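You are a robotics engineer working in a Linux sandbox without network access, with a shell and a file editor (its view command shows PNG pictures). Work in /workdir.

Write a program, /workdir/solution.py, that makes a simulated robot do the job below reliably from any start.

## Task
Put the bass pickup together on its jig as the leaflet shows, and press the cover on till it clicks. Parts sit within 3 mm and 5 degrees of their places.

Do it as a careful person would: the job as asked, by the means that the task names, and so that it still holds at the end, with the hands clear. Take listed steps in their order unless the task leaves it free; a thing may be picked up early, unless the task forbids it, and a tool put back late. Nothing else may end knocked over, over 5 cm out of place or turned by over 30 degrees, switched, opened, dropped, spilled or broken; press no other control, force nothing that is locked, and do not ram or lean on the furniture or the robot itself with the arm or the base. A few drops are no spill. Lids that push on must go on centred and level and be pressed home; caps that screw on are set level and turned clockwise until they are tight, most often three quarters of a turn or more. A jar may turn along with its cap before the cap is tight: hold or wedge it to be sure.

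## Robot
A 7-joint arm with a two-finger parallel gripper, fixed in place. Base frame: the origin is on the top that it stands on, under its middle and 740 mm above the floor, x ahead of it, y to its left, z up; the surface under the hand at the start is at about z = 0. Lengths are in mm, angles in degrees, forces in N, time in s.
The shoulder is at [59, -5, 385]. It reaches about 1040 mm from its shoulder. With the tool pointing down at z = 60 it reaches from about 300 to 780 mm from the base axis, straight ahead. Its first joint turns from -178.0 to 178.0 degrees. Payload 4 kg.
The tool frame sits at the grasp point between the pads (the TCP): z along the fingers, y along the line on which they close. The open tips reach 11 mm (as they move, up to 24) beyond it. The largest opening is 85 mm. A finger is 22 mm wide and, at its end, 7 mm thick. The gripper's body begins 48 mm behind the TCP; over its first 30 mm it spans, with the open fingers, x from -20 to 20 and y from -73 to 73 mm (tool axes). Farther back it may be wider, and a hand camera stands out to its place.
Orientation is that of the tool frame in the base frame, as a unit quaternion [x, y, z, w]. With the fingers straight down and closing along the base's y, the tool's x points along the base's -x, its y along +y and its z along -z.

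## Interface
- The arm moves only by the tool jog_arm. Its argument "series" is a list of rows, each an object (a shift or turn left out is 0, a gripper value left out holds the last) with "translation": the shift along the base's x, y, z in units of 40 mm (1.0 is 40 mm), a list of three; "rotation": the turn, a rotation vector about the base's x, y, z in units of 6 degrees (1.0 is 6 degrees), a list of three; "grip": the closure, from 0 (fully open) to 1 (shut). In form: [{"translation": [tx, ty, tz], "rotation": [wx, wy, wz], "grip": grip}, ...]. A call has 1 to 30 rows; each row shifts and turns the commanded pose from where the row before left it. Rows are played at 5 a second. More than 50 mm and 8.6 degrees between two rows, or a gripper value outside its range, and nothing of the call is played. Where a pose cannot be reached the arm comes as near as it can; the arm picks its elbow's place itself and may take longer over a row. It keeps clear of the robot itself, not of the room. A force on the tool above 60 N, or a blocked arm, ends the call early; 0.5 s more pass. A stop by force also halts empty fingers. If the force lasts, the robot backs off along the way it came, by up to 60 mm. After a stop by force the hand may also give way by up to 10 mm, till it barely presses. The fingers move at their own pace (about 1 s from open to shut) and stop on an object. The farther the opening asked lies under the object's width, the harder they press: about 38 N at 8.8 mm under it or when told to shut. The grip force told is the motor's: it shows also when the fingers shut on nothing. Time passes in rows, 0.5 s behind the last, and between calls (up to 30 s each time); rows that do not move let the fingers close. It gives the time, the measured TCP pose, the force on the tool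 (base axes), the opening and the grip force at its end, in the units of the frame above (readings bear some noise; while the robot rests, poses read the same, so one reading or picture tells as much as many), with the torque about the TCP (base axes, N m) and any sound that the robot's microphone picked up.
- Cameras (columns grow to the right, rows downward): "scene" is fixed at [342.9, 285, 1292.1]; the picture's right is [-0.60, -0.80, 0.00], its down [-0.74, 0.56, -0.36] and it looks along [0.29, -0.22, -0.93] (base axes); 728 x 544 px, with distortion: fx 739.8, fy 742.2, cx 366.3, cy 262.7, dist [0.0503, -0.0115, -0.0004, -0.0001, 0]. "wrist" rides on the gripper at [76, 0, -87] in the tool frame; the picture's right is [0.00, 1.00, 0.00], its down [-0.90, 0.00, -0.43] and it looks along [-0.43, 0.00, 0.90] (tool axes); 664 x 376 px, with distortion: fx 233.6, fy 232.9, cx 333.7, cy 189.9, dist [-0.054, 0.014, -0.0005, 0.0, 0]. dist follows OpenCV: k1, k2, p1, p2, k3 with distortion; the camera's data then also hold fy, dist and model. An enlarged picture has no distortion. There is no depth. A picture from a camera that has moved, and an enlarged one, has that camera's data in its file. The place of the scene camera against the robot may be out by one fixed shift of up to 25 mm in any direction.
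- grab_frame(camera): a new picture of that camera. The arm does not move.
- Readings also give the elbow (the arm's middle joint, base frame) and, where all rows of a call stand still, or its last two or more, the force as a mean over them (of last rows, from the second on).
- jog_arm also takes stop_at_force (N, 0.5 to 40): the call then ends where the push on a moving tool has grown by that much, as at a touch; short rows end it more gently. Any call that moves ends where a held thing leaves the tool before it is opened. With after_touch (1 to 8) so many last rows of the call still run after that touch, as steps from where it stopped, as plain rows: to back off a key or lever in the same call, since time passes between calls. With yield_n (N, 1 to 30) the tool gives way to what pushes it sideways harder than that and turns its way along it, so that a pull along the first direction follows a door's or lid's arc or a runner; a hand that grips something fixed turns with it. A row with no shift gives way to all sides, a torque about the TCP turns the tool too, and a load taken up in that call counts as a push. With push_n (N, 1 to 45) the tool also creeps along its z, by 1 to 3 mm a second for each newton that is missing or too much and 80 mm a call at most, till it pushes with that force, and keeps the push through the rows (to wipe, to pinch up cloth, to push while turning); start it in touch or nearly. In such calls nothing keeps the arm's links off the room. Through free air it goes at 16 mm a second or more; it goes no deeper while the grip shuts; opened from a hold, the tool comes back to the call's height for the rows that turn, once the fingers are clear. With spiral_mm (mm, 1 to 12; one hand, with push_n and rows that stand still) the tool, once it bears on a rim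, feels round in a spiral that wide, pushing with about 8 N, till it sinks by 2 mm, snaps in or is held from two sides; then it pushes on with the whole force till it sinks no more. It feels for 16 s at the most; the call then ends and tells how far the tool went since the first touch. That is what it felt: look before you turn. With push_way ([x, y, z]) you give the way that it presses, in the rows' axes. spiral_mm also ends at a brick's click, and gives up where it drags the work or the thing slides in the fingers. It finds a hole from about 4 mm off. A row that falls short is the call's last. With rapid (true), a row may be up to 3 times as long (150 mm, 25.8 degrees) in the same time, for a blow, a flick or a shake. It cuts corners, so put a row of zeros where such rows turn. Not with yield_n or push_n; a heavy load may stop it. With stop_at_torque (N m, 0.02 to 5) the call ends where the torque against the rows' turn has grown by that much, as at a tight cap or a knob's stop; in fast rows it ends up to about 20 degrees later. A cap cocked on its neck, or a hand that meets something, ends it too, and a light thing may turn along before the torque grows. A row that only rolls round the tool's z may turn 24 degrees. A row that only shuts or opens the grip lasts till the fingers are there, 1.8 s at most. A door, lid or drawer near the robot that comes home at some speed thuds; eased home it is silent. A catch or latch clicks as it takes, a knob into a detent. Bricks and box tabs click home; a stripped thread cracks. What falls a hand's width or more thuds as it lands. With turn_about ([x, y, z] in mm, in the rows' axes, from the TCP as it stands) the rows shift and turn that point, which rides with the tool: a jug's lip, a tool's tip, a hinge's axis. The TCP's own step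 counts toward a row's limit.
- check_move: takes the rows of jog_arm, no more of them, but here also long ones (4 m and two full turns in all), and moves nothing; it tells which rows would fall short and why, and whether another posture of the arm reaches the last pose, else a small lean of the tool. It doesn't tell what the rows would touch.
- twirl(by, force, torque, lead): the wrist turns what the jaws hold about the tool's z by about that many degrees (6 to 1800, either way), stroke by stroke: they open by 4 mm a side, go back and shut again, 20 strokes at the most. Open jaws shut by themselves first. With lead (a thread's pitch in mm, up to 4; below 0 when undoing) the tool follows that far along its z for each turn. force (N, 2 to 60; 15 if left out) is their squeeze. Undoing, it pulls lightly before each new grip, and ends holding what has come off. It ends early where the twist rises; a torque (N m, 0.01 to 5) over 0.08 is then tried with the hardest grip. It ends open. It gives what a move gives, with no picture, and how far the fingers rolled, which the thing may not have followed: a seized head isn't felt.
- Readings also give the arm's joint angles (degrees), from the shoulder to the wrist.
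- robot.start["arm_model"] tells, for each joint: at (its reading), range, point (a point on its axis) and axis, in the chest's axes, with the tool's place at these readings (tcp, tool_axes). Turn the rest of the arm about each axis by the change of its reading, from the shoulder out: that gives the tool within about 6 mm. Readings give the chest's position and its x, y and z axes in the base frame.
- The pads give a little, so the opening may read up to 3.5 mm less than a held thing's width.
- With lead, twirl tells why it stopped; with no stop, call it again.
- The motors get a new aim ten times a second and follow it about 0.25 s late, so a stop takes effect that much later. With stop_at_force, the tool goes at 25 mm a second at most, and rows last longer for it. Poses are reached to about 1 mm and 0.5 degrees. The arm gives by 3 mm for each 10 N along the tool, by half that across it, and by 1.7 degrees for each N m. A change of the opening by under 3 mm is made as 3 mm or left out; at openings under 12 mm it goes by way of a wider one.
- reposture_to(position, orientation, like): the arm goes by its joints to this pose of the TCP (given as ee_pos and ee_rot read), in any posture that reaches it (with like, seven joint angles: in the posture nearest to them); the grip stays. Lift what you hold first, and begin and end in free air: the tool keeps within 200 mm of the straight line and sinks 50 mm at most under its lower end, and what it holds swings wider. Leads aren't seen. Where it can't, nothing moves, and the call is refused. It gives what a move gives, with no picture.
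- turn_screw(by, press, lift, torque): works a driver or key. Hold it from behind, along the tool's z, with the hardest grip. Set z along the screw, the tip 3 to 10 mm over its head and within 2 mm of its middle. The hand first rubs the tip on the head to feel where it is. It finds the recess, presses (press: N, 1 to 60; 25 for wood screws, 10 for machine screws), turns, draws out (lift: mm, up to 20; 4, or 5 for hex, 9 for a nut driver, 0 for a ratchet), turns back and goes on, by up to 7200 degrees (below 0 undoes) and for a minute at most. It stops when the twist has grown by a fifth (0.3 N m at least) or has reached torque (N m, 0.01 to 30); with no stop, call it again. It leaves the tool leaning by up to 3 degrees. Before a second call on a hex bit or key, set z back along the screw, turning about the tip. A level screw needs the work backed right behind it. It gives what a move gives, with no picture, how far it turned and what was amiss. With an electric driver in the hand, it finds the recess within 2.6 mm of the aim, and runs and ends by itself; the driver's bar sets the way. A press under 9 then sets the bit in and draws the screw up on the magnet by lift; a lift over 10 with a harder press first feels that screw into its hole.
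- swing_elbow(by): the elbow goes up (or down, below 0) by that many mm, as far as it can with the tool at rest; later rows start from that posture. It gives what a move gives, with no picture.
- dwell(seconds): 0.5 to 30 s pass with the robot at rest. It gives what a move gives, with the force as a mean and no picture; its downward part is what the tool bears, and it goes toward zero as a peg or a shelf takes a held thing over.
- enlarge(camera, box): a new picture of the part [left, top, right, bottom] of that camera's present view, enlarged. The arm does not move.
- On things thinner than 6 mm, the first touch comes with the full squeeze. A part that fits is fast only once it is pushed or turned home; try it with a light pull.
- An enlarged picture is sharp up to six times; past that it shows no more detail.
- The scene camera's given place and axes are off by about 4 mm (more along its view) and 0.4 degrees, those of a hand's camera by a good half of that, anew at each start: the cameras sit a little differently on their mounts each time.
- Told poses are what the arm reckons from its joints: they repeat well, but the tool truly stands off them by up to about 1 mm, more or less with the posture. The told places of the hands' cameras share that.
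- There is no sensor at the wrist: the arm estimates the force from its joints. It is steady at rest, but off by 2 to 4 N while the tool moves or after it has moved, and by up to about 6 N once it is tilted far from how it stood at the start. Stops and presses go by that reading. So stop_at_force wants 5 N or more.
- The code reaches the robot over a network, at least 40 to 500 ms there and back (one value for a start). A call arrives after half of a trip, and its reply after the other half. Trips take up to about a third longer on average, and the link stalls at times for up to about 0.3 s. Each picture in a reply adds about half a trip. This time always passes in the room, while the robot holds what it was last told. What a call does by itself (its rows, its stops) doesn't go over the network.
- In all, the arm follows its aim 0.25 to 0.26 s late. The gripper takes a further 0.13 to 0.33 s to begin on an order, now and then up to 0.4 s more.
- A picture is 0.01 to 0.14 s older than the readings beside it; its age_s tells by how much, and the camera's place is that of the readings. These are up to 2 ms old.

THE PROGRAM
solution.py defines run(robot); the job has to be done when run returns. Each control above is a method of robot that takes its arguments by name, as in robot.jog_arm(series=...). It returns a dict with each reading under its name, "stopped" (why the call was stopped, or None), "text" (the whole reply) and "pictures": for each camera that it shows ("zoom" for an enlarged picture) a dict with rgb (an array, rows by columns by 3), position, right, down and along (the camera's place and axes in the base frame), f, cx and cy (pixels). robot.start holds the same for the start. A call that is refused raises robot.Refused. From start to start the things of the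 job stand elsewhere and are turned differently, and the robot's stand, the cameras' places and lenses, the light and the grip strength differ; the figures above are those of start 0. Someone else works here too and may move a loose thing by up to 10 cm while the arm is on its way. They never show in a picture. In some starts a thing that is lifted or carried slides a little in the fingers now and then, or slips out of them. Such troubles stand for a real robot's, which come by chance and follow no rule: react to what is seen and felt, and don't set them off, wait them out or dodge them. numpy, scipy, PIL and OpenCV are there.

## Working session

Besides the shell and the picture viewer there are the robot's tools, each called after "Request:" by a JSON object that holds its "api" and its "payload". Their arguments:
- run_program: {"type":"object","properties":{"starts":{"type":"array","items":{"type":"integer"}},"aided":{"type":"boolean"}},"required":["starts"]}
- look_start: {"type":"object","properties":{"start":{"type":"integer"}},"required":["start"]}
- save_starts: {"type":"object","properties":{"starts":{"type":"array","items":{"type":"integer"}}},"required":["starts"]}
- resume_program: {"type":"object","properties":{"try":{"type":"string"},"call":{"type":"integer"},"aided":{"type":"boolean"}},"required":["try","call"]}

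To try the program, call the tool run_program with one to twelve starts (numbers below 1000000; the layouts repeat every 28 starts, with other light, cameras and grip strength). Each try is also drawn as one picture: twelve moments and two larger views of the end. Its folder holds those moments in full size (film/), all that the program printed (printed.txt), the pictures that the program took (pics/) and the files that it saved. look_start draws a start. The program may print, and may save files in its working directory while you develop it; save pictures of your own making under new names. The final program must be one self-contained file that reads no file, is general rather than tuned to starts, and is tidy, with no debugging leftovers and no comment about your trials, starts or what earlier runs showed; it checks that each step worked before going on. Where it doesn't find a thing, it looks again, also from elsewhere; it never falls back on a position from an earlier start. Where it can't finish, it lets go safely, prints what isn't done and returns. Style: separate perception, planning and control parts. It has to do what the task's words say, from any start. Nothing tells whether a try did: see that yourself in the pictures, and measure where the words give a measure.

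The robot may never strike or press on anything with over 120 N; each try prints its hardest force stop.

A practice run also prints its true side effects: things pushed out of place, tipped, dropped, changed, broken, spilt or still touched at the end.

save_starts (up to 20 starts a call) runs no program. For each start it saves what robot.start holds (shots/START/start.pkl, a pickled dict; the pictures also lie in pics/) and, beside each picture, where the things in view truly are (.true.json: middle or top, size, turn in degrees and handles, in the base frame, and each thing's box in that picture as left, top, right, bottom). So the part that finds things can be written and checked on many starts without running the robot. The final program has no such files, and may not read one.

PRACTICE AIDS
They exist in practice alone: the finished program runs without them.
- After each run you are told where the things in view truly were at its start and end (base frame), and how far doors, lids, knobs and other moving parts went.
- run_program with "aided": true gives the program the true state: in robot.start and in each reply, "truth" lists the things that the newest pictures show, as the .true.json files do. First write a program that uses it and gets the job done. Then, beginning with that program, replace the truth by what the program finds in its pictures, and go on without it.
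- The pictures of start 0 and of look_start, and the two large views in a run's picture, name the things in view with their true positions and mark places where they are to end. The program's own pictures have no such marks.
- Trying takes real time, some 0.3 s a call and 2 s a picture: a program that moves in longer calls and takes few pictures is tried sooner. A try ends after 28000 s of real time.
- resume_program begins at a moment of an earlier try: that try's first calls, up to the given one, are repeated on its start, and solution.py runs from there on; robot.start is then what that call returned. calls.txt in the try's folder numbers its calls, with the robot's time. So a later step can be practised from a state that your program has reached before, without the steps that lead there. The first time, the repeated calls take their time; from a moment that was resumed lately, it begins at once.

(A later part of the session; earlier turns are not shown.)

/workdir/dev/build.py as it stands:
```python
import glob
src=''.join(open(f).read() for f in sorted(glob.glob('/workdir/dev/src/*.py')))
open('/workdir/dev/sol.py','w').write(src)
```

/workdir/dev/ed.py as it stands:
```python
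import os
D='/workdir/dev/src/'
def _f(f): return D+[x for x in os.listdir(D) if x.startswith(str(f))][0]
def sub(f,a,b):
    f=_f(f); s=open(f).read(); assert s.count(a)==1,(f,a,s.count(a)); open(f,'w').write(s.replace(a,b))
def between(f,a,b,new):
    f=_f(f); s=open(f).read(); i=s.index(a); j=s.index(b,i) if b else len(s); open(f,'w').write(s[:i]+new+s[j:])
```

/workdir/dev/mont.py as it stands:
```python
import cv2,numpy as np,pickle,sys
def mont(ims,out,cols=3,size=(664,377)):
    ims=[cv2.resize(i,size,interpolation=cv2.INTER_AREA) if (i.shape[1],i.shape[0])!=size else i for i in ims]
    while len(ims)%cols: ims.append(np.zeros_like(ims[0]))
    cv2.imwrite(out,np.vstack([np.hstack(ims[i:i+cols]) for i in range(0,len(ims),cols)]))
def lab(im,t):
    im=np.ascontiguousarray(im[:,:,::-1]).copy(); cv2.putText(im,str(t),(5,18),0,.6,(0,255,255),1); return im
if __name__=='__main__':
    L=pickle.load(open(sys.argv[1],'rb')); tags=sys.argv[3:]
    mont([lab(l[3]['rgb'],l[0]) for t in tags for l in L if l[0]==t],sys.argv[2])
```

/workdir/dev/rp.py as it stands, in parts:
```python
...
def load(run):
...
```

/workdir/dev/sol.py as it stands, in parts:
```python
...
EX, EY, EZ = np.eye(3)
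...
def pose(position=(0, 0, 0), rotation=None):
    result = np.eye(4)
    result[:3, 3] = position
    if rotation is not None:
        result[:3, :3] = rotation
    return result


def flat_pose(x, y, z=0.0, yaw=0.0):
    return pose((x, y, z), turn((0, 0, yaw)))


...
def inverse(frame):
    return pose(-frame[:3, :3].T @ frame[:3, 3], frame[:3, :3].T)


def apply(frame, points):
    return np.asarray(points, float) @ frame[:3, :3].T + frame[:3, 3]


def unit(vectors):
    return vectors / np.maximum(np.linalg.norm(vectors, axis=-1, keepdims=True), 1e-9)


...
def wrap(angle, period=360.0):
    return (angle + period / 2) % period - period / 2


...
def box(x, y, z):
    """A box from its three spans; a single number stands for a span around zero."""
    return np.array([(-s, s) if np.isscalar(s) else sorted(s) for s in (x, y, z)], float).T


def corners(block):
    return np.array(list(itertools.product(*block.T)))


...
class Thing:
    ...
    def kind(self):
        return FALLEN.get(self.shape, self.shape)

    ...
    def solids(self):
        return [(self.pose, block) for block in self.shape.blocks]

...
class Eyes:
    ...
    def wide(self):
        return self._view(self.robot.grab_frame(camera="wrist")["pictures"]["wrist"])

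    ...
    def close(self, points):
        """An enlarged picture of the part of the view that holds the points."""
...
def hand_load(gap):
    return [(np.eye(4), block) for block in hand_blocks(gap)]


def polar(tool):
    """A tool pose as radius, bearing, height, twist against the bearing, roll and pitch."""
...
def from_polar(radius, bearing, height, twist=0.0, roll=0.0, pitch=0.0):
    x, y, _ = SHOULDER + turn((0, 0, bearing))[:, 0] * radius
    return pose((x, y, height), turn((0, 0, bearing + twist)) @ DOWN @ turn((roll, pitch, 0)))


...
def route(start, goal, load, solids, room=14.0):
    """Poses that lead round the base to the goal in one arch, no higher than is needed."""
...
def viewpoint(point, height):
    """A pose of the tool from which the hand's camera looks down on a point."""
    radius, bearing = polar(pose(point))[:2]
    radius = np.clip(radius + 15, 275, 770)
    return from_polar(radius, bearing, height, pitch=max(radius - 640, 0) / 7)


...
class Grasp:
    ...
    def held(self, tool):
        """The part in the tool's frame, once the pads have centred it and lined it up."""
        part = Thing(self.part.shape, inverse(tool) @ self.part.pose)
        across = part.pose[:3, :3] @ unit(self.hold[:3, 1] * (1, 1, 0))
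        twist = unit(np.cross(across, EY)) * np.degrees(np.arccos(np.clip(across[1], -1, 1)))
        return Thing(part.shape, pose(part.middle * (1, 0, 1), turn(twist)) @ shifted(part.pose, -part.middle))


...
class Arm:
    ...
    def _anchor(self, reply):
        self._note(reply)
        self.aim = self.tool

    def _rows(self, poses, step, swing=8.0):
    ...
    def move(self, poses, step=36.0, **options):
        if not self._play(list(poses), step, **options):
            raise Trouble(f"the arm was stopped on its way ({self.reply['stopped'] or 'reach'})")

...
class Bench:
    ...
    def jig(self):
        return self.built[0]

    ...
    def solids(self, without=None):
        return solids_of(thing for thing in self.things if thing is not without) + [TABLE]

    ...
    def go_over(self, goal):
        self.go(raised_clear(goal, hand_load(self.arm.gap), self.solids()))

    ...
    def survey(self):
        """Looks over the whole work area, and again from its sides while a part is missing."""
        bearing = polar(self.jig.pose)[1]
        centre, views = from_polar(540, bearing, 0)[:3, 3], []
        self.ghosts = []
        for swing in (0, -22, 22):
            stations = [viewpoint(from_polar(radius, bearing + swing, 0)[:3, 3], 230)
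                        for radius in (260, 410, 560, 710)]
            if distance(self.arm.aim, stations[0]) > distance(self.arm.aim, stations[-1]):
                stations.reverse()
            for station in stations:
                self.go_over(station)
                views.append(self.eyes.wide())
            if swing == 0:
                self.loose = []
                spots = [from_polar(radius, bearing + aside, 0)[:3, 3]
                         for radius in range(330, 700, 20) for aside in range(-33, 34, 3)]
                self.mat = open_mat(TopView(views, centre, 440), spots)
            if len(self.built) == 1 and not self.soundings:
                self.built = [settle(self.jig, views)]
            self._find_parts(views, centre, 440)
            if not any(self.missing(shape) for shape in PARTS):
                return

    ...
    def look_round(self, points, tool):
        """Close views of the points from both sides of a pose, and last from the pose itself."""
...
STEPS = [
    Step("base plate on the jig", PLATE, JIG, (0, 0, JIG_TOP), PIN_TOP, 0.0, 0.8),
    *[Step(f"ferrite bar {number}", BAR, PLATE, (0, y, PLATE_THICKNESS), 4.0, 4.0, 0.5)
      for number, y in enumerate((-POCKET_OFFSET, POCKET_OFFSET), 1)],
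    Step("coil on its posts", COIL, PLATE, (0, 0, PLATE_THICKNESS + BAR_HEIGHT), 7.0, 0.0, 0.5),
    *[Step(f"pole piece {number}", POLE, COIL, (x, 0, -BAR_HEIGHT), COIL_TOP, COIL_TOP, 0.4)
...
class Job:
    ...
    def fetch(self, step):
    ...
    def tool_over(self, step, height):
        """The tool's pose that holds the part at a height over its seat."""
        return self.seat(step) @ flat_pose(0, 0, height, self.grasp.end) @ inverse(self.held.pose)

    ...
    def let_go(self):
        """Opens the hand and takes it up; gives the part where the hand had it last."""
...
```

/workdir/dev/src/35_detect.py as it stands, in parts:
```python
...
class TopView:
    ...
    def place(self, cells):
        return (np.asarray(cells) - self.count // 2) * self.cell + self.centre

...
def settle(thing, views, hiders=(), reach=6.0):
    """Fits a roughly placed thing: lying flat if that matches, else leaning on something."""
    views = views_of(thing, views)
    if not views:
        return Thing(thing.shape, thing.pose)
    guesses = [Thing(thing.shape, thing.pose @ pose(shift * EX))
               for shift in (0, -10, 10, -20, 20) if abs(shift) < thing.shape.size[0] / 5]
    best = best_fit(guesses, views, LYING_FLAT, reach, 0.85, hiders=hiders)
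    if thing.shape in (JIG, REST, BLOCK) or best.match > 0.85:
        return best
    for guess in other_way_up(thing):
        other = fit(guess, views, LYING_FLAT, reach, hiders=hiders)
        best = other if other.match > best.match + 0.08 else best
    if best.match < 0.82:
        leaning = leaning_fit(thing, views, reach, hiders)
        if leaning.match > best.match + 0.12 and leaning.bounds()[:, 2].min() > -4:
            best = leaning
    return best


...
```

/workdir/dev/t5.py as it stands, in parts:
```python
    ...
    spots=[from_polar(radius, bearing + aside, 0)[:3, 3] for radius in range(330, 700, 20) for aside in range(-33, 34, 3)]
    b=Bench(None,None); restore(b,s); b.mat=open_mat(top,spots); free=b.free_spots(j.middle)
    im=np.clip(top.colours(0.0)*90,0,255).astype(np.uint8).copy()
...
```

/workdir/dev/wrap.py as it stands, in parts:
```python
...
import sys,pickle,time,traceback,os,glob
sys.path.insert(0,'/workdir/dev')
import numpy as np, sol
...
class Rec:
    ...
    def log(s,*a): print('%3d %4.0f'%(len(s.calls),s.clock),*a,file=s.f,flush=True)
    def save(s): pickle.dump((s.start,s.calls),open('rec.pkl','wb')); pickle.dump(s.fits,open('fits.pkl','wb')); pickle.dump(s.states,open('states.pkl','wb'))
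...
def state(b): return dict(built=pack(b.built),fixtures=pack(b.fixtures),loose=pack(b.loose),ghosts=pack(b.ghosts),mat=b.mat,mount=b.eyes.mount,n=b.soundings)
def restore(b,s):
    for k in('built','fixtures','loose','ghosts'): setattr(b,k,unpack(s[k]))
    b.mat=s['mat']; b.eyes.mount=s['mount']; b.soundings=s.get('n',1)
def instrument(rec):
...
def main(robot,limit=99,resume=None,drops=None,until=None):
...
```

View /workdir/v/a.png

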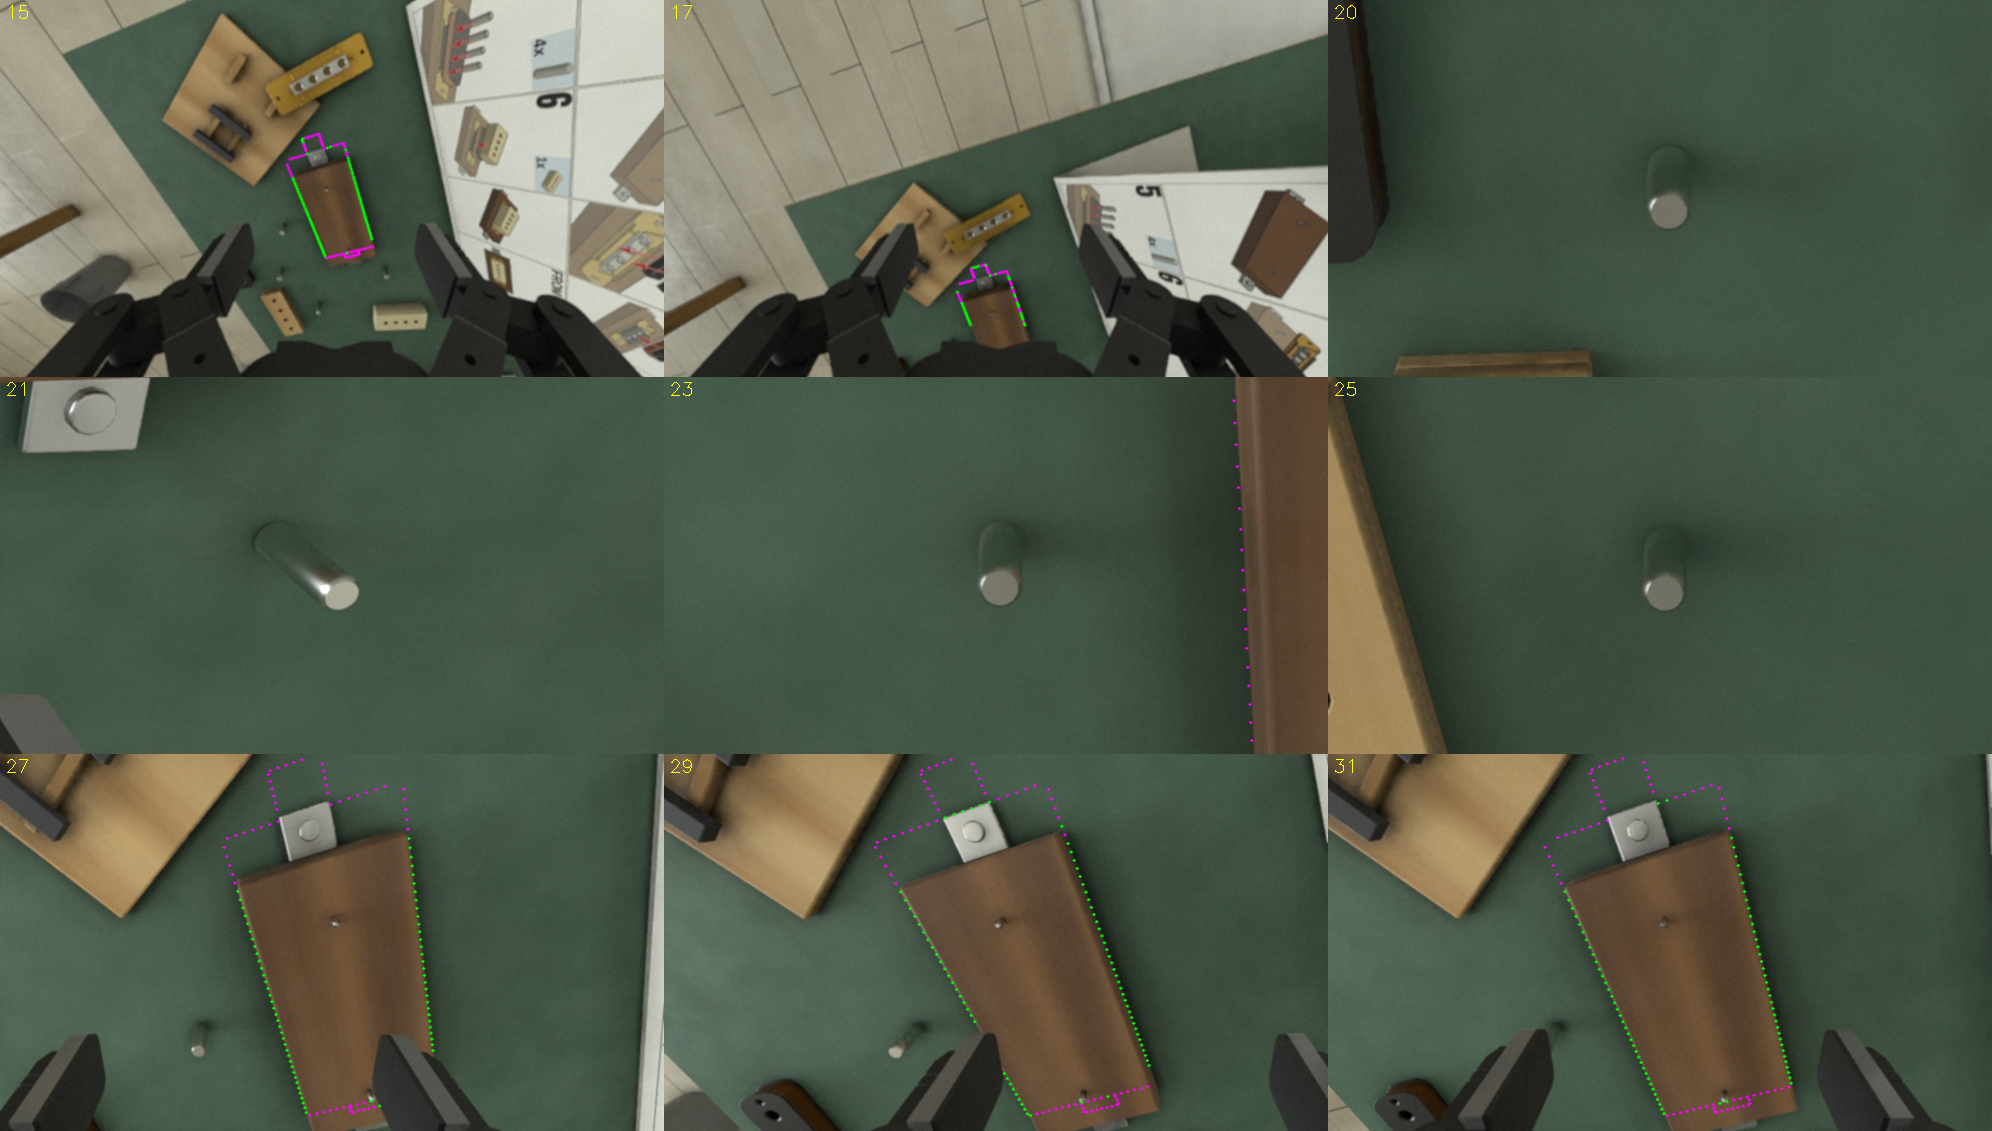

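```bash
cd /workdir; sed -i 's/b=Bench(None,None)/b=Bench(None,v.eyes)/' dev/t5.py; python3 dev/t5.py
```

```text
025_start1 jig [ 515.2 -139.7    0.7] y0 t0.0 m0.55 -> jig [ 495.  -139.7    0.7] y0 t0.0 m0.98 0.8
   first ['jig [ 496.5 -139.2    0.2] y0 t0.0 m0.90']
025_start2 jig [ 643.9 -140.3    0.1] y-0 t0.0 m0.97 -> jig [ 643.9 -140.2    0.1] y-0 t0.0 m0.98 0.2
   first ['jig [ 644.3 -139.4   -0.2] y-0 t0.0 m0.95']
025_start5 jig [ 251.8 -449.9    0.4] y135 t0.0 m0.82 -> jig [ 251.8 -449.8    0.4] y135 t0.1 m0.97 0.2
   first ['jig [ 260.4 -441.    -0. ] y134 t0.0 m0.56']
025_start13 jig [498.7 -60.   -0.3] y135 t0.0 m0.95 -> jig [498.7 -59.9  -0.2] y135 t0.1 m0.97 0.2
   first ['jig [500.9 -60.1  -0.1] y135 t0.0 m0.93']
018_start0 jig [644.2 -89.5   0.4] y-0 t0.0 m0.97 -> jig [644.1 -89.5   0.4] y-0 t0.0 m0.97 0.2
   first ['jig [643.7 -87.9  -0.2] y0 t0.0 m0.94']
018_start6 jig [645.7 -90.1   0.4] y-0 t0.0 m0.97 -> jig [645.6 -90.1   0.4] y-0 t0.1 m0.98 0.2
   first ['jig [647.  -89.1  -0.1] y-0 t0.0 m0.92']
```

View /workdir/v/a.png

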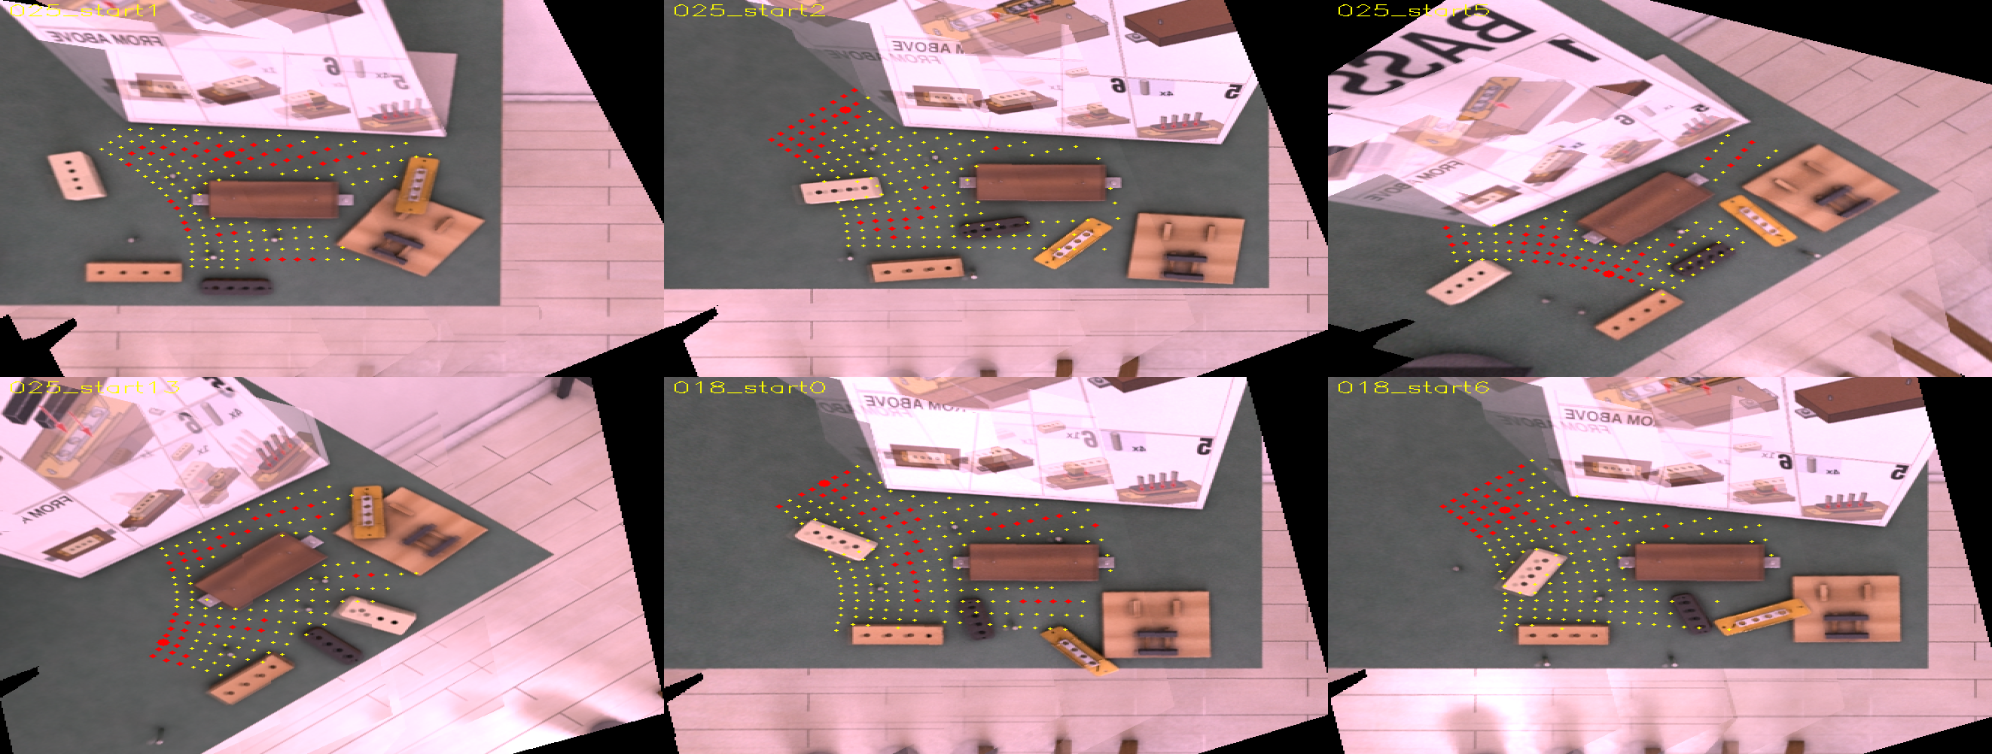

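```bash
cd /workdir; python3 - <<'E'
import sys; sys.path.insert(0,'/workdir/dev')
from ed import sub, between
sub(35,'''    guesses = [Thing(thing.shape, thing.pose @ pose(shift * EX))
               for shift in (0, -10, 10, -20, 20) if abs(shift) < thing.shape.size[0] / 5]
''','''    shifts = [(0, 0), (-10, 0), (10, 0), (0, -10), (0, 10), (-20, 0), (20, 0)]
    guesses = [Thing(thing.shape, thing.pose @ flat_pose(*shift))
               for shift in shifts if np.all(np.abs(shift) < thing.shape.size[:2] / 5)]
''')
sub(70,'for radius in range(330, 700, 20) for aside in range(-33, 34, 3)]','for radius in range(320, 700, 20) for aside in range(-48, 49, 3)]')
E
python3 dev/build.py; cat > solution.py <<'E'
import sys; sys.path.insert(0,'/workdir/dev')
import wrap
def run(robot): wrap.main(robot, limit=9, resume=('025_start5',188), drops={'pole piece 1':[0.3],'pole piece 2':[0.6],'pole piece 3':[0.85],'pole piece 4':[1.0]}, until=8)
E
```

```text
(no output)
```

Request:
{"api": "resume_program", "payload": {"try": "025_start5", "call": 188, "aided": true}}

```text
start 5: the program ran to its end; ended at 1221 s after 592 calls; force stops 0; side effects: pk pole0 is still touched; picture: runs/026_start5/film.png
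truly, at the start (base frame, mm): pickup base plate middle [400.0, -419.0, 9.0], turned 54.0 degrees; ferrite bar middle [491.0, -486.0, 18.0], turned 136.0 degrees; ferrite bar middle [519.0, -457.0, 18.0], turned 136.0 degrees; pole piece middle [295.0, -399.0, 13.0], turned 143.0 degrees; pole piece middle [168.0, -214.0, 13.0], turned -28.0 degrees; pole piece middle [461.0, -347.0, 13.0], turned 126.0 degrees; pole piece middle [124.0, -239.0, 13.0], turned 160.0 degrees; wound coil middle [326.0, -330.0, 7.0], turned -43.0 degrees; pickup cover middle [25.0, -280.0, 12.0], turned -46.0 degrees; drilled block middle [240.0, -205.0, 7.0], turned 135.0 degrees; leaflet middle [163.0, -607.0, 133.0], turned 144.0 degrees; parts rest middle [480.0, -496.0, 8.0], turned 136.0 degrees
truly, at the end (base frame, mm): pickup base plate middle [251.0, -449.0, 29.0], turned 135.0 degrees; ferrite bar middle [260.0, -441.0, 26.0], turned 135.0 degrees; pole piece middle [247.0, -444.0, 67.0], turned -5.0 degrees; pole piece middle [242.0, -427.0, 57.0], turned -6.0 degrees; pole piece middle [271.0, -469.0, 35.0], turned 123.0 degrees; pole piece middle [258.0, -456.0, 35.0], turned -169.0 degrees; wound coil middle [251.0, -449.0, 37.0], turned -45.0 degrees; pickup cover middle [25.0, -280.0, 12.0], turned -46.0 degrees; leaflet middle [163.0, -607.0, 133.0], turned 144.0 degrees; drilled block middle [240.0, -205.0, 7.0], turned 135.0 degrees; parts rest middle [480.0, -496.0, 8.0], turned 136.0 degrees
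pole piece 1: DROPPED
pole piece 2: DROPPED
pole piece 3: DROPPED
pole piece 3: the arm was stopped on its way (stopped in row 2: the force on the tool changed by as much as was asked; the commanded pose now lies on the row's line, as far along as the tool got)
pole piece 3: the arm was stopped on its way (stopped in row 2: the force on the tool changed by as much as was asked; the commanded pose now lies on the row's line, as far along as the tool got)
pole piece 3: the arm was stopped on its way (stopped in row 2: the force on the tool changed by as much as was asked; the commanded pose now lies on the row's line, as far along as the tool got)
pole piece 3: the arm was stopped on its way (stopped in row 1: the force on the tool changed by as much as was asked; the commanded pose now lies on the row's line, as far along as the tool got)
pole piece 3: the arm was stopped on its way (stopped in row 2: the force on the tool changed by as much as was asked; the commanded pose now lies on the row's line, as far along as the tool got)
pole piece 3: the arm was stopped on its way (stopped in row 2: the force on the tool changed by as much as was asked; the commanded pose now lies on the row's line, as far along as the tool got)
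pole piece 3: the arm was stopped on its way (stopped in row 1: the force on the tool changed by as much as was asked; the commanded pose now lies on the row's line, as far along as the tool got)
```

```bash
cd /workdir; cut -c1-190 runs/026_start5/log.txt | head -100
```

```text
  1    0 ===== pole piece 1
  2    0 choose pole piece grip 0 end 225 cost 0.0 open 26 polar [532. -41.  38.  -4.   0.   0.]
  8  323 look_again pole piece [ 460.9 -347.3    0.2] y-0 t0.0 m0.80 | e[-0.1 -0.3  0.2] y54 t0 [0.0, 26.0] mv 1.3
 14  332 feel 0.2 off [0.3 0. ] F [0.7, -1.3, 1.2]
 16  334 shut gap 8.1 force 39.8
 21  341 PRINT pole piece 1: DROPPED
 36  359 search [ 393. -407.   50.] -> pole piece [ 295.7 -399.9    0. ] y-0 t0.0 m0.80 | e[ 0.7 -0.9  0. ] y37 t0 [0.0, 26.0]; pole piece [ 406.  -395.5    0. ] y0 t0.0 m0.70 | e[ 0.  -0.5 
 37  359 choose pole piece grip 0 end 225 cost 0.0 open 26 polar [526. -49.  39.   4.   0.   0.]
 43  370 look_again pole piece [ 406.  -395.5    0.7] y-0 t0.0 m0.90 | e[-0.  -0.5  0.7] y65 t0 [0.0, 26.0] mv 0.7
 49  379 feel -0.5 off [0.  0.2] F [0.2, -0.3, -0.1]
 51  381 shut gap 8.1 force 39.7
 55  386 look_at_hold m0.87 d[-0.4  0.  -0. ] r[0. 0. 0.] | exy [-0.2  0.6] foot 53.1 vs [53.0, 79.0] t1
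 62  396 lower -0.1 at [0.04 0.13 6.6 ] r[-0.  -0.   0.1]
 73  412 inspect m0.74 [ 0.01 -0.05  0.45] r[-0.  0. -0.]
 73  412 check True pla[20, 37] bar[22, 30] bar[22, 30] pie[22, 48] coi[30, 44]
 73  412 ===== pole piece 2
 74  412 choose pole piece grip 0 end 285 cost 0.1 open 26 polar [464. -59.  39. -46.   0.  -0.]
 80  425 look_again pole piece [ 295.7 -399.9    0.6] y-0 t0.0 m0.92 | e[ 0.7 -0.9  0.6] y37 t0 [0.0, 26.0] mv 0.6
 89  437 feel -0.8 off [0.  0.4] F [0.3, -1.5, 0.9]
 91  439 shut gap 8.1 force 40.4
 96  448 PRINT pole piece 2: DROPPED
107  463 inspect m0.55 [-0.28 -0.16 -3.01] r[ 0. -0. -0.]
107  463 check False pla[20, 37] bar[22, 30] bar[22, 30] pie[18, 30] pie[22, 48] coi[30, 44]
133  512 search [ 257. -461.   83.] -> 
134  512 choose pole piece grip 0 end 255 cost 1.1 open 26 polar [250. -75.  39.  -0.   0.  -5.]
141  530 look_again pole piece [ 124.1 -239.7    0.3] y-0 t0.0 m0.84 | e[ 0.1 -0.7  0.3] y20 t0 [0.0, 26.0] mv 0.6
150  542 feel 0.0 off [0.3 0.3] F [0.3, -1.1, 1.4]
152  545 shut gap 8.1 force 39.4
156  552 look_at_hold m0.93 d[0.1 0.  0. ] r[ 0. -0. -0.] | exy [0.4 0.8] foot 53.8 vs [53.0, 79.0] t0
160  558 lower 0.1 at [-0.12  0.33  8.28] r[ 0.1 -0.2 -0.2]
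171  573 inspect m0.73 [ 0.19 -0.28  0.22] r[ 0.  0. -0.]
171  573 check True pla[20, 37] bar[22, 30] bar[22, 30] pie[18, 30] pie[22, 48] pie[22, 48] coi[30, 44]
171  573 ===== pole piece 3
172  573 choose pole piece grip 0 end 240 cost 1.1 open 26 polar [243. -63.  39.   3.   0.  -5.]
178  588 look_again pole piece [ 167.8 -215.    -0.3] y-0 t0.0 m0.87 | e[-0.2 -1.  -0.3] y28 t0 [0.0, 26.0] mv 0.7
184  597 feel 0.0 off [-0.3  0.1] F [0.3, 0.2, 0.4]
186  599 shut gap 8.1 force 39.7
191  608 PRINT pole piece 3: DROPPED
202  624 inspect m0.54 [ 0.01 -0.06 -3.24] r[ 0.  0. -0.]
202  624 check False pla[20, 37] bar[22, 30] bar[22, 30] pie[18, 30] pie[44, 70] pie[22, 48] pie[22, 48] coi[30, 44]
228  681 search [ 247. -452.   72.] -> fallen pole piece [ 283.2 -431.    20. ] y42 t0.0 m0.54 | e[ 1.2 -2.   0. ] y86 t90 [18.0, 30.0]
229  681 choose fallen pole piece grip 1 end None cost 3.9 open 15 polar [590. -63.  33. -72.   0.   0.]
235  694 look_again fallen pole piece [ 322.6 -524.4   -0.2] y43 t6.3 m0.64 | e[ 50.9 -54.1 -31.3] y-80 t0 [22.0, 48.0] mv 9.0
236  694 choose fallen pole piece grip 2 end None cost 4.0 open 40 polar [586. -63.  27.  16.  -6.   0.]
243  711 look_again fallen pole piece [ 323.2 -522.5   -3.4] y45 t0.0 m0.73 | e[ 51.2 -52.5 -34.4] y-78 t0 [22.0, 48.0] mv 3.7
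244  711 choose fallen pole piece grip 2 end None cost 4.1 open 40 polar [585. -63.  24.  19.   0.  -0.]
248  717 look_again fallen pole piece [ 324.  -521.5   -5.7] y45 t17.3 m0.75 | e[ 50.8 -51.3 -36.9] y-78 t0 [22.0, 48.0] mv 2.7
249  717 choose fallen pole piece grip 0 end None cost 3.9 open 24 polar [482. -61.  46. 103.  -0. -30.]
255  733 look_again fallen pole piece [ 283.5 -428.7   21.4] y48 t0.0 m0.62 | e[1.5 0.3 1.4] y-88 t90 [18.0, 30.0] mv 2.7
256  733 choose fallen pole piece grip 0 end None cost 2.9 open 24 polar [479. -61.  47. 109.  -0. -30.]
262  744 look_again fallen pole piece [ 281.5 -429.6   20.6] y45 t3.5 m0.71 | e[-0.3 -0.4  0.5] y89 t90 [18.0, 30.0] mv 2.3
268  754 feel -0.0 off [0.4 0.7] F [-0.6, -0.9, -0.9]
270  757 shut gap 8.1 force 40.3
277  775 feel 2.8 off [-0.3  0.3] F [-2.8, 0.1, 7.0]
277  775 park [464. -49.  27. -47.   0.  60.]
294  800 search [ 364. -371.   14.] -> pole piece [ 363.6 -372.     0. ] y0 t0.0 m0.78 | e[-0.4 -1.1  0. ] y-30 t0 [0.0, 26.0]
295  800 choose pole piece grip 0 end 225 cost 0.0 open 26 polar [480. -51.  38.   6.   0.  -0.]
301  812 look_again pole piece [ 363.5 -372.     0.1] y-0 t0.0 m0.81 | e[-0.6 -1.   0.1] y-30 t0 [0.0, 26.0] mv 0.2
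307  820 feel -0.6 off [0.2 0.8] F [-1.1, -0.1, -0.2]
309  823 shut gap 8.1 force 39.7
313  828 look_at_hold m0.82 d[ 0.1 -0.  -0. ] r[0. 0. 0.] | exy [0.2 0.9] foot 56.3 vs [56.0, 82.0] t0
316  832 EVENT jog_arm stopped in row 2: the force on the tool changed by | [246.5, -447.3, 92.7] 
316  832 PRINT pole piece 3: the arm was stopped on its way (stopped in row 2: the force on the tool changed by as much as was asked; the commanded pose now lies on the row's line, as far al
323  844 feel 1.8 off [-0.1  0.4] F [-1.2, -0.9, 3.8]
323  844 park [479. -51.  38.  -0.   0.  -0.]
340  865 search [ 364. -371.   13.] -> pole piece [ 364.6 -371.     0. ] y0 t0.0 m0.82 | e[ 0.6 -1.   0. ] y-23 t0 [0.0, 26.0]
341  865 choose pole piece grip 0 end 225 cost 0.0 open 26 polar [480. -51.  38.   6.   0.  -0.]
347  876 look_again pole piece [ 364.3 -371.     0.7] y-0 t0.0 m0.81 | e[ 0.3 -1.1  0.7] y-23 t0 [0.0, 26.0] mv 0.8
353  885 feel -0.0 off [-0.1  0.3] F [0.1, -3.5, 0.3]
355  887 shut gap 8.1 force 39.8
359  892 look_at_hold m0.86 d[ 0.  0. -0.] r[0. 0. 0.] | exy [0.5 1. ] foot 55.7 vs [55.0, 81.0] t0
362  897 EVENT jog_arm stopped in row 2: the force on the tool changed by | [246.0, -448.6, 92.5] 
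362  897 PRINT pole piece 3: the arm was stopped on its way (stopped in row 2: the force on the tool changed by as much as was asked; the commanded pose now lies on the row's line, as far al
369  908 feel 1.6 off [-0.8 -0. ] F [-0.7, -1.3, 4.6]
369  908 park [479. -51.  39.  -0.   0.   0.]
386  930 search [ 363. -371.   13.] -> pole piece [ 363.7 -371.     0. ] y0 t0.0 m0.82 | e[-0.3  0.   0. ] y-19 t0 [0.0, 26.0]
387  930 choose pole piece grip 0 end 225 cost 0.0 open 26 polar [479. -51.  38.   6.   0.  -0.]
393  941 look_again pole piece [ 363.4 -371.2   -0.1] y-0 t0.0 m0.86 | e[-0.6 -0.2 -0.1] y-19 t0 [0.0, 26.0] mv 0.4
399  950 feel 0.6 off [-0.1 -0.4] F [-0.5, -1.5, 1.7]
401  952 shut gap 8.1 force 39.5
405  958 look_at_hold m0.85 d[-0.4  0.  -0. ] r[0. 0. 0.] | exy [-0.   0.6] foot 55.2 vs [55.0, 82.0] t1
408  962 EVENT jog_arm stopped in row 2: the force on the tool changed by | [247.4, -446.4, 92.9] 
408  962 PRINT pole piece 3: the arm was stopped on its way (stopped in row 2: the force on the tool changed by as much as was asked; the commanded pose now lies on the row's line, as far al
415  973 feel 1.2 off [-0.4  0.1] F [-0.5, -0.4, 4.3]
415  973 park [480. -51.  39.   0.  -0.  -0.]
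432  995 search [ 364. -371.   13.] -> pole piece [ 364.5 -371.6    0. ] y0 t0.0 m0.80 | e[ 0.5 -0.6  0. ] y-13 t0 [0.0, 26.0]
433  995 choose pole piece grip 0 end 225 cost 0.0 open 26 polar [480. -51.  38.   6.   0.  -0.]
439 1006 look_again pole piece [ 364.  -371.6    0.4] y-0 t0.0 m0.88 | e[ 0.  -0.6  0.4] y-13 t0 [0.0, 26.0] mv 0.6
445 1014 feel 0.0 off [-0.2 -0.2] F [-0.5, -2.7, 0.3]
447 1016 shut gap 8.1 force 39.4
451 1022 look_at_hold m0.82 d[-0.1 -0.  -0. ] r[0. 0. 0.] | exy [-0.3  0.5] foot 55.8 vs [56.0, 82.0] t0
454 1026 EVENT jog_arm stopped in row 1: the force on the tool changed by | [246.3, -445.2, 92.8] 
454 1026 PRINT pole piece 3: the arm was stopped on its way (stopped in row 1: the force on the tool changed by as much as was asked; the commanded pose now lies on the row's line, as far al
461 1038 feel 1.9 off [0.1 0.3] F [-1.7, -1.9, 4.8]
461 1038 park [480. -51.  39.  -1.  -0.  -0.]
478 1059 search [ 364. -371.   13.] -> pole piece [ 364.6 -371.1    0. ] y0 t0.0 m0.78 | e[ 0.6 -1.1  0. ] y-7 t0 [0.0, 26.0]
479 1059 choose pole piece grip 0 end 225 cost 0.0 open 26 polar [480. -51.  39.   6.   0.   0.]
485 1070 look_again pole piece [ 364.3 -371.3    0.2] y-0 t0.0 m0.88 | e[ 0.3 -1.3  0.2] y-7 t0 [0.0, 26.0] mv 0.4
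491 1079 feel 0.1 off [ 0.2 -0.2] F [1.1, -1.6, 2.1]
493 1081 shut gap 8.1 force 39.6
```

```bash
cd /workdir; cat > dev/t6.py <<'E'
import sys; sys.path.insert(0,'/workdir/dev')
from rp import *
V,T,calls=load(sys.argv[1])
if len(sys.argv)==3 and '-' in sys.argv[2]:
    lo,hi=map(int,sys.argv[2].split('-')); print([(i,V[i].kind[0]) for i in V if lo<=i<=hi])
else:
    ims=[lab(np.clip(V[int(i)].rgb,0,255).astype(np.uint8),i) for i in sys.argv[2:]]
    mont(ims,'/workdir/v/a.png',cols=min(3,len(ims)) if len(ims)!=4 else 2)
E
python3 dev/t6.py 026_start5 100-134;  python3 dev/t6.py 026_start5 195-229
```

```text
[(103, 'e'), (105, 'e'), (107, 'e'), (109, 'g'), (110, 'e'), (112, 'g'), (113, 'e'), (115, 'g'), (116, 'e'), (118, 'e'), (120, 'e'), (121, 'e'), (122, 'e'), (123, 'e'), (125, 'e'), (127, 'e'), (128, 'e'), (130, 'e'), (132, 'e'), (133, 'e')]
[(198, 'e'), (200, 'e'), (202, 'e'), (204, 'g'), (205, 'e'), (207, 'g'), (208, 'e'), (210, 'g'), (211, 'e'), (213, 'e'), (215, 'e'), (217, 'e'), (219, 'e'), (221, 'e'), (222, 'e'), (223, 'e'), (225, 'e'), (227, 'e'), (228, 'e')]
```

```bash
cd /workdir; python3 dev/t6.py 026_start5 198 200 202 205 208 211
```

```text
(no output)
```

View /workdir/v/a.png

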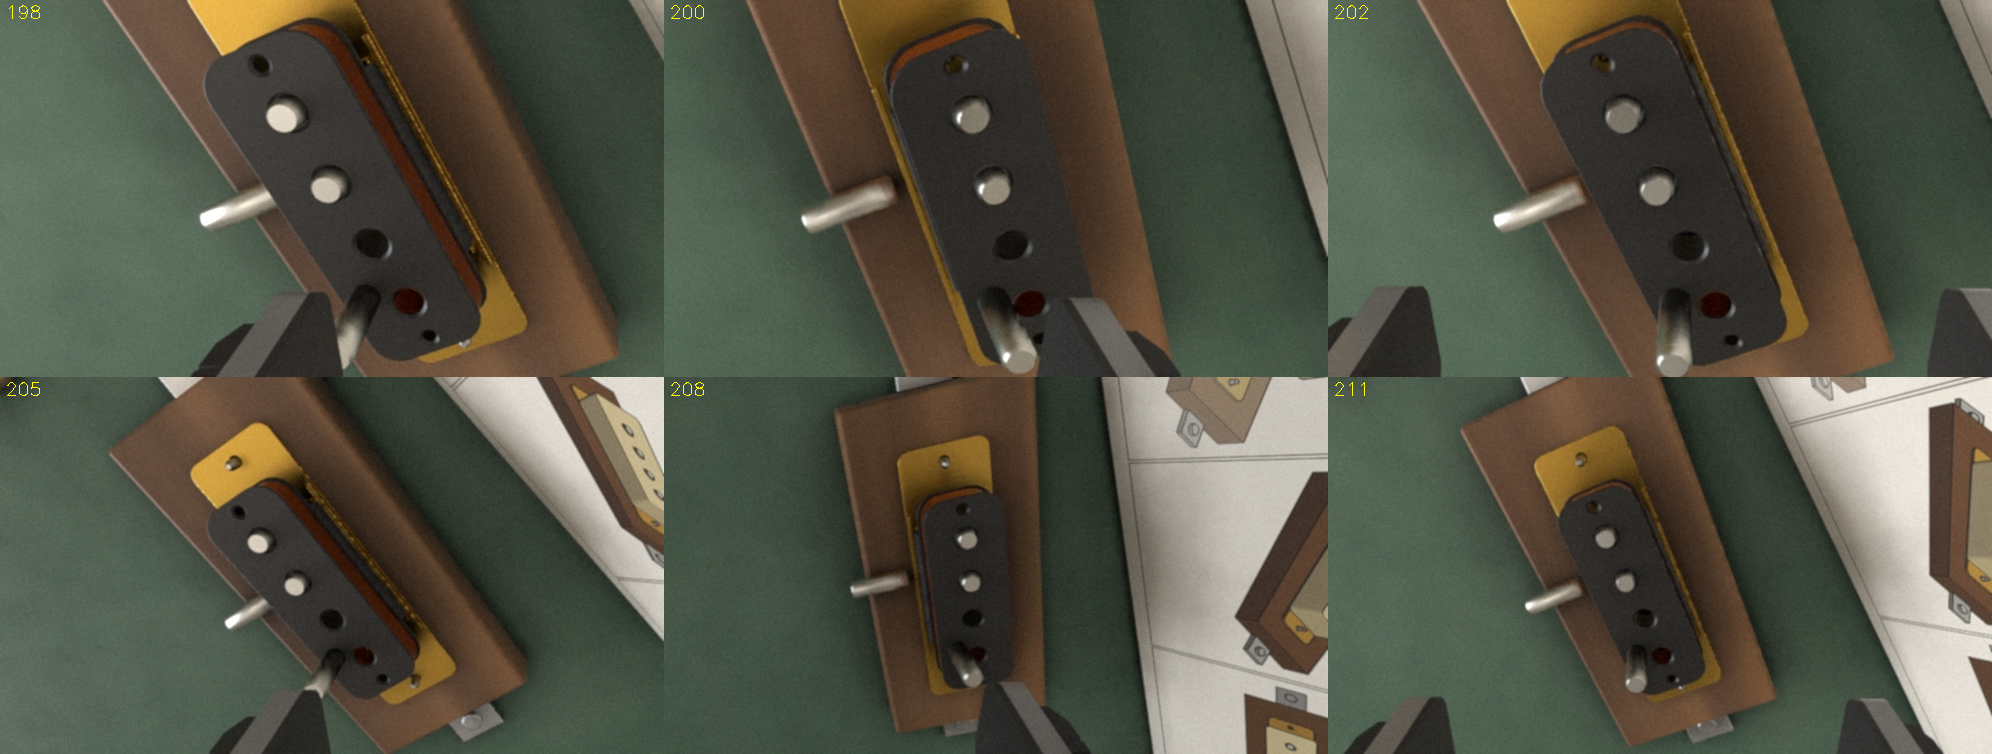

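```bash
cd /workdir; cat > dev/exp_drop.py <<'E'
"""Practice: lets poles go on their way and takes the search views."""
from wrap import *
def main(robot,resume,shares):
    rec=Rec(robot); instrument(rec); s=pickle.load(open(f'/workdir/runs/{resume[0]}/states.pkl','rb'))[resume[1]]; np.save('mount.npy',s['mount'])
    j=Job(rec); b=j.bench; a=j.arm; restore(b,s); out=[]
    for step,left in zip(STEPS[4:8],shares):
        try:
            j.fetch(step); goal=j.tool_over(step,step.entry+10)
            way=route(a.aim,goal,hand_load(a.gap)+j.held.solids,b.solids(),9.0)
            n=next(i for i,p in enumerate(way) if np.hypot(*(p[:2,3]-goal[:2,3]))<left+45)
            rows=a._rows(way[:max(n,1)],15); a.move(way[:max(n,1)],15); v=unit((goal[:3,3]-a.aim[:3,3])*(1,1,0)); d=np.hypot(*(a.aim[:2,3]-goal[:2,3]))-left
            k=4; row=lambda g:{'translation':(v*d/k/40).tolist(),'grip':g}
            a._anchor(rec.jog_arm(series=[row(1.0)]*2+[row(0.78)]*2)); 
        except Trouble as t: rec.log('T',t)
        part=j.let_go(); n0=len(rec.calls); place=part.middle
        radius,bearing=polar(pose(place))[:2]; around=place*(1,1,0)+corners(box(60,60,(0,40)))
        for side in (-1,1,0):
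            b.go_over(viewpoint(from_polar(radius,bearing+np.degrees(side*80/radius),0)[:3,3],160)); j.eyes.wide(); j.eyes.close(around)
        n1=len(rec.calls); ks=[k for k in rec.truth if k['name']=='pole piece']; k=min(ks,key=lambda k:np.linalg.norm((place-k['centre'])[:2])); c=np.array(k['centre'])
        b.look_round(c+corners(box(25,25,14)),viewpoint(c,c[2]+75))
        rec.states[len(rec.calls)]=dict(state(b),tag=('drop',place,n0,n1)); rec.log('DROP',place.round(),apply(inverse(b.jig.pose),c).round(),k['tilt'],k['foot_top_z'])
    rec.save()
E
cat > solution.py <<'E'
import sys; sys.path.insert(0,'/workdir/dev')
import exp_drop
def run(robot): exp_drop.main(robot,('025_start5',188),[25,45,110,10])
E
```

```text
(no output)
```

Request:
{"api": "resume_program", "payload": {"try": "025_start5", "call": 188, "aided": true}}

```text
start 5: the program ran to its end; ended at 544 s after 156 calls; force stops 0; side effects: none; picture: runs/027_start5/film.png
truly, at the start (base frame, mm): pickup base plate middle [400.0, -419.0, 9.0], turned 54.0 degrees; ferrite bar middle [491.0, -486.0, 18.0], turned 136.0 degrees; ferrite bar middle [519.0, -457.0, 18.0], turned 136.0 degrees; pole piece middle [295.0, -399.0, 13.0], turned 143.0 degrees; pole piece middle [168.0, -214.0, 13.0], turned -28.0 degrees; pole piece middle [461.0, -347.0, 13.0], turned 126.0 degrees; pole piece middle [124.0, -239.0, 13.0], turned 160.0 degrees; wound coil middle [326.0, -330.0, 7.0], turned -43.0 degrees; pickup cover middle [25.0, -280.0, 12.0], turned -46.0 degrees; drilled block middle [240.0, -205.0, 7.0], turned 135.0 degrees; leaflet middle [163.0, -607.0, 133.0], turned 144.0 degrees; parts rest middle [480.0, -496.0, 8.0], turned 136.0 degrees
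truly, at the end (base frame, mm): pickup base plate middle [251.0, -449.0, 29.0], turned 135.0 degrees; ferrite bar middle [260.0, -442.0, 26.0], turned 135.0 degrees; ferrite bar middle [244.0, -458.0, 26.0], turned 135.0 degrees; pole piece middle [294.0, -395.0, 4.0], turned 158.0 degrees; pole piece middle [226.0, -406.0, 35.0], turned -9.0 degrees; pole piece middle [302.0, -457.0, 33.0], turned 117.0 degrees; pole piece middle [176.0, -339.0, 13.0], turned 179.0 degrees; wound coil middle [251.0, -450.0, 37.0], turned -45.0 degrees; pickup cover middle [25.0, -280.0, 12.0], turned -46.0 degrees; leaflet middle [163.0, -607.0, 133.0], turned 144.0 degrees; drilled block middle [240.0, -205.0, 7.0], turned 135.0 degrees; parts rest middle [480.0, -496.0, 8.0], turned 136.0 degrees
```

```bash
cd /workdir; grep -E "DROP|T |EVENT" runs/027*/log.txt | cut -c1-150; cat > solution.py <<'E'
import sys; sys.path.insert(0,'/workdir/dev')
import exp_drop
def run(robot): exp_drop.main(robot,('025_start2',193),[18,55,35,75])
E
```

```text
 39  369 DROP [ 294. -460.   56.] [-41. -31.  33.] 0 [20.0, 46.0]
 80  428 DROP [ 282. -419.   48.] [  9. -69.   4.] 90 [-1.0, 9.0]
118  487 DROP [ 185. -352.   52.] [132. -25.  13.] 0 [0.0, 26.0]
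156  544 DROP [ 228. -421.   61.] [ 49. -13.  35.] 0 [22.0, 48.0]
```

Request:
{"api": "resume_program", "payload": {"try": "025_start2", "call": 193, "aided": true}}

```text
start 2: the program ran to its end; ended at 589 s after 152 calls; force stops 0; side effects: none; picture: runs/028_start2/film.png
truly, at the start (base frame, mm): pickup base plate middle [688.0, 2.0, 9.0], turned 128.0 degrees; ferrite bar middle [835.0, 26.0, 18.0], turned -174.0 degrees; ferrite bar middle [831.0, 66.0, 18.0], turned -174.0 degrees; pole piece middle [393.0, 28.0, 13.0], turned -28.0 degrees; pole piece middle [556.0, 66.0, 13.0], turned -69.0 degrees; pole piece middle [509.0, -192.0, 13.0], turned -126.0 degrees; pole piece middle [421.0, -208.0, 13.0], turned 153.0 degrees; wound coil middle [584.0, -36.0, 7.0], turned 167.0 degrees; pickup cover middle [383.0, -119.0, 12.0], turned 170.0 degrees; leaflet middle [684.0, -345.0, 133.0], turned -174.0 degrees; drilled block middle [482.0, 58.0, 7.0], turned 173.0 degrees
truly, at the end (base frame, mm): pickup base plate middle [645.0, -140.0, 29.0], turned -180.0 degrees; ferrite bar middle [646.0, -129.0, 26.0], turned 180.0 degrees; pole piece middle [576.0, -79.0, 4.0], turned -137.0 degrees; pole piece middle [644.0, -71.0, 13.0], turned -58.0 degrees; pole piece middle [608.0, -194.0, 4.0], turned 170.0 degrees; pole piece middle [578.0, -204.0, 4.0], turned 109.0 degrees; wound coil middle [645.0, -141.0, 37.0], turned 180.0 degrees; pickup cover middle [383.0, -119.0, 12.0], turned 170.0 degrees; parts rest middle [837.0, 11.0, 8.0], turned -174.0 degrees; drilled block middle [482.0, 58.0, 7.0], turned 173.0 degrees; leaflet middle [684.0, -345.0, 133.0], turned -174.0 degrees
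```

```bash
cd /workdir; grep -E "DROP|T |EVENT" runs/028*/log.txt | cut -c1-150; cat > solution.py <<'E'
import sys; sys.path.insert(0,'/workdir/dev')
import exp_drop
def run(robot): exp_drop.main(robot,('025_start13',245),[40,22,60,14])
E
```

```text
 40  402 DROP [ 600. -150.   58.] [-66. -63.   4.] 90 [-2.0, 10.0]
 78  468 DROP [ 596. -102.   53.] [-68.  62.   4.] 90 [0.0, 8.0]
114  525 DROP [ 623. -155.   58.] [-36. -53.   4.] 90 [-1.0, 9.0]
152  588 DROP [643. -73.  50.] [-0. 70. 13.] 0 [0.0, 26.0]
```

Request:
{"api": "resume_program", "payload": {"try": "025_start13", "call": 245, "aided": true}}

```text
start 13: the program ran to its end; ended at 546 s after 157 calls; force stops 0; side effects: none; picture: runs/029_start13/film.png
truly, at the start (base frame, mm): pickup base plate middle [644.0, -196.0, 21.0], turned -94.0 degrees; ferrite bar middle [710.0, -142.0, 18.0], turned 130.0 degrees; ferrite bar middle [741.0, -116.0, 18.0], turned 130.0 degrees; pole piece middle [455.0, 121.0, 13.0], turned -16.0 degrees; pole piece middle [563.0, 22.0, 13.0], turned -62.0 degrees; pole piece middle [368.0, 311.0, 13.0], turned -143.0 degrees; pole piece middle [582.0, -39.0, 13.0], turned 145.0 degrees; wound coil middle [595.0, 110.0, 7.0], turned 46.0 degrees; pickup cover middle [653.0, 37.0, 12.0], turned -154.0 degrees; leaflet middle [366.0, -250.0, 133.0], turned 141.0 degrees; parts rest middle [699.0, -152.0, 8.0], turned 130.0 degrees
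truly, at the end (base frame, mm): pickup base plate middle [499.0, -60.0, 29.0], turned -45.0 degrees; ferrite bar middle [508.0, -51.0, 26.0], turned 135.0 degrees; pole piece middle [541.0, 0.0, 4.0], turned -53.0 degrees; pole piece middle [524.0, 9.0, 4.0], turned 37.0 degrees; pole piece middle [588.0, -1.0, 4.0], turned -134.0 degrees; pole piece middle [527.0, -40.0, 24.0], turned 71.0 degrees; wound coil middle [499.0, -60.0, 37.0], turned -45.0 degrees; pickup cover middle [653.0, 37.0, 12.0], turned -154.0 degrees; parts rest middle [699.0, -152.0, 8.0], turned 130.0 degrees; drilled block middle [488.0, 184.0, 7.0], turned 135.0 degrees; leaflet middle [366.0, -250.0, 133.0], turned 141.0 degrees
```

```bash
cd /workdir; grep -E "DROP|T |EVENT" runs/029*/log.txt | cut -c1-150; ls runs
```

```text
 40  394 DROP [520. -41.  61.] [-44. -74.  13.] 0 [0.0, 26.0]
 78  447 DROP [502. -45.  61.] [ 11. -72.   4.] 90 [-1.0, 9.0]
116  495 DROP [534.  -9.  49.] [ 12. -72.   4.] 90 [0.0, 8.0]
157  546 DROP [492. -41.  55.] [ -6. -34.  24.] 90 [18.0, 30.0]
002_start5
003_start5
004_start5
005_start0
005_start1
005_start11
005_start13
005_start3
005_start4
005_start6
005_start7
005_start8
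005_start9
006_start13
006_start4
007_start0
007_start10
007_start11
007_start2
007_start3
007_start7
008_start5
009_start5
010_start0
010_start1
010_start6
011_start0
012_start0
013_start0
014_start0
015_start2
015_start6
016_start2
017_start2
018_start0
018_start2
018_start5
018_start6
019_start0
020_start0
021_start2
022_start0
022_start6
023_start2
024_start2
025_start1
025_start13
025_start2
025_start5
026_start5
027_start5
028_start2
029_start13
```

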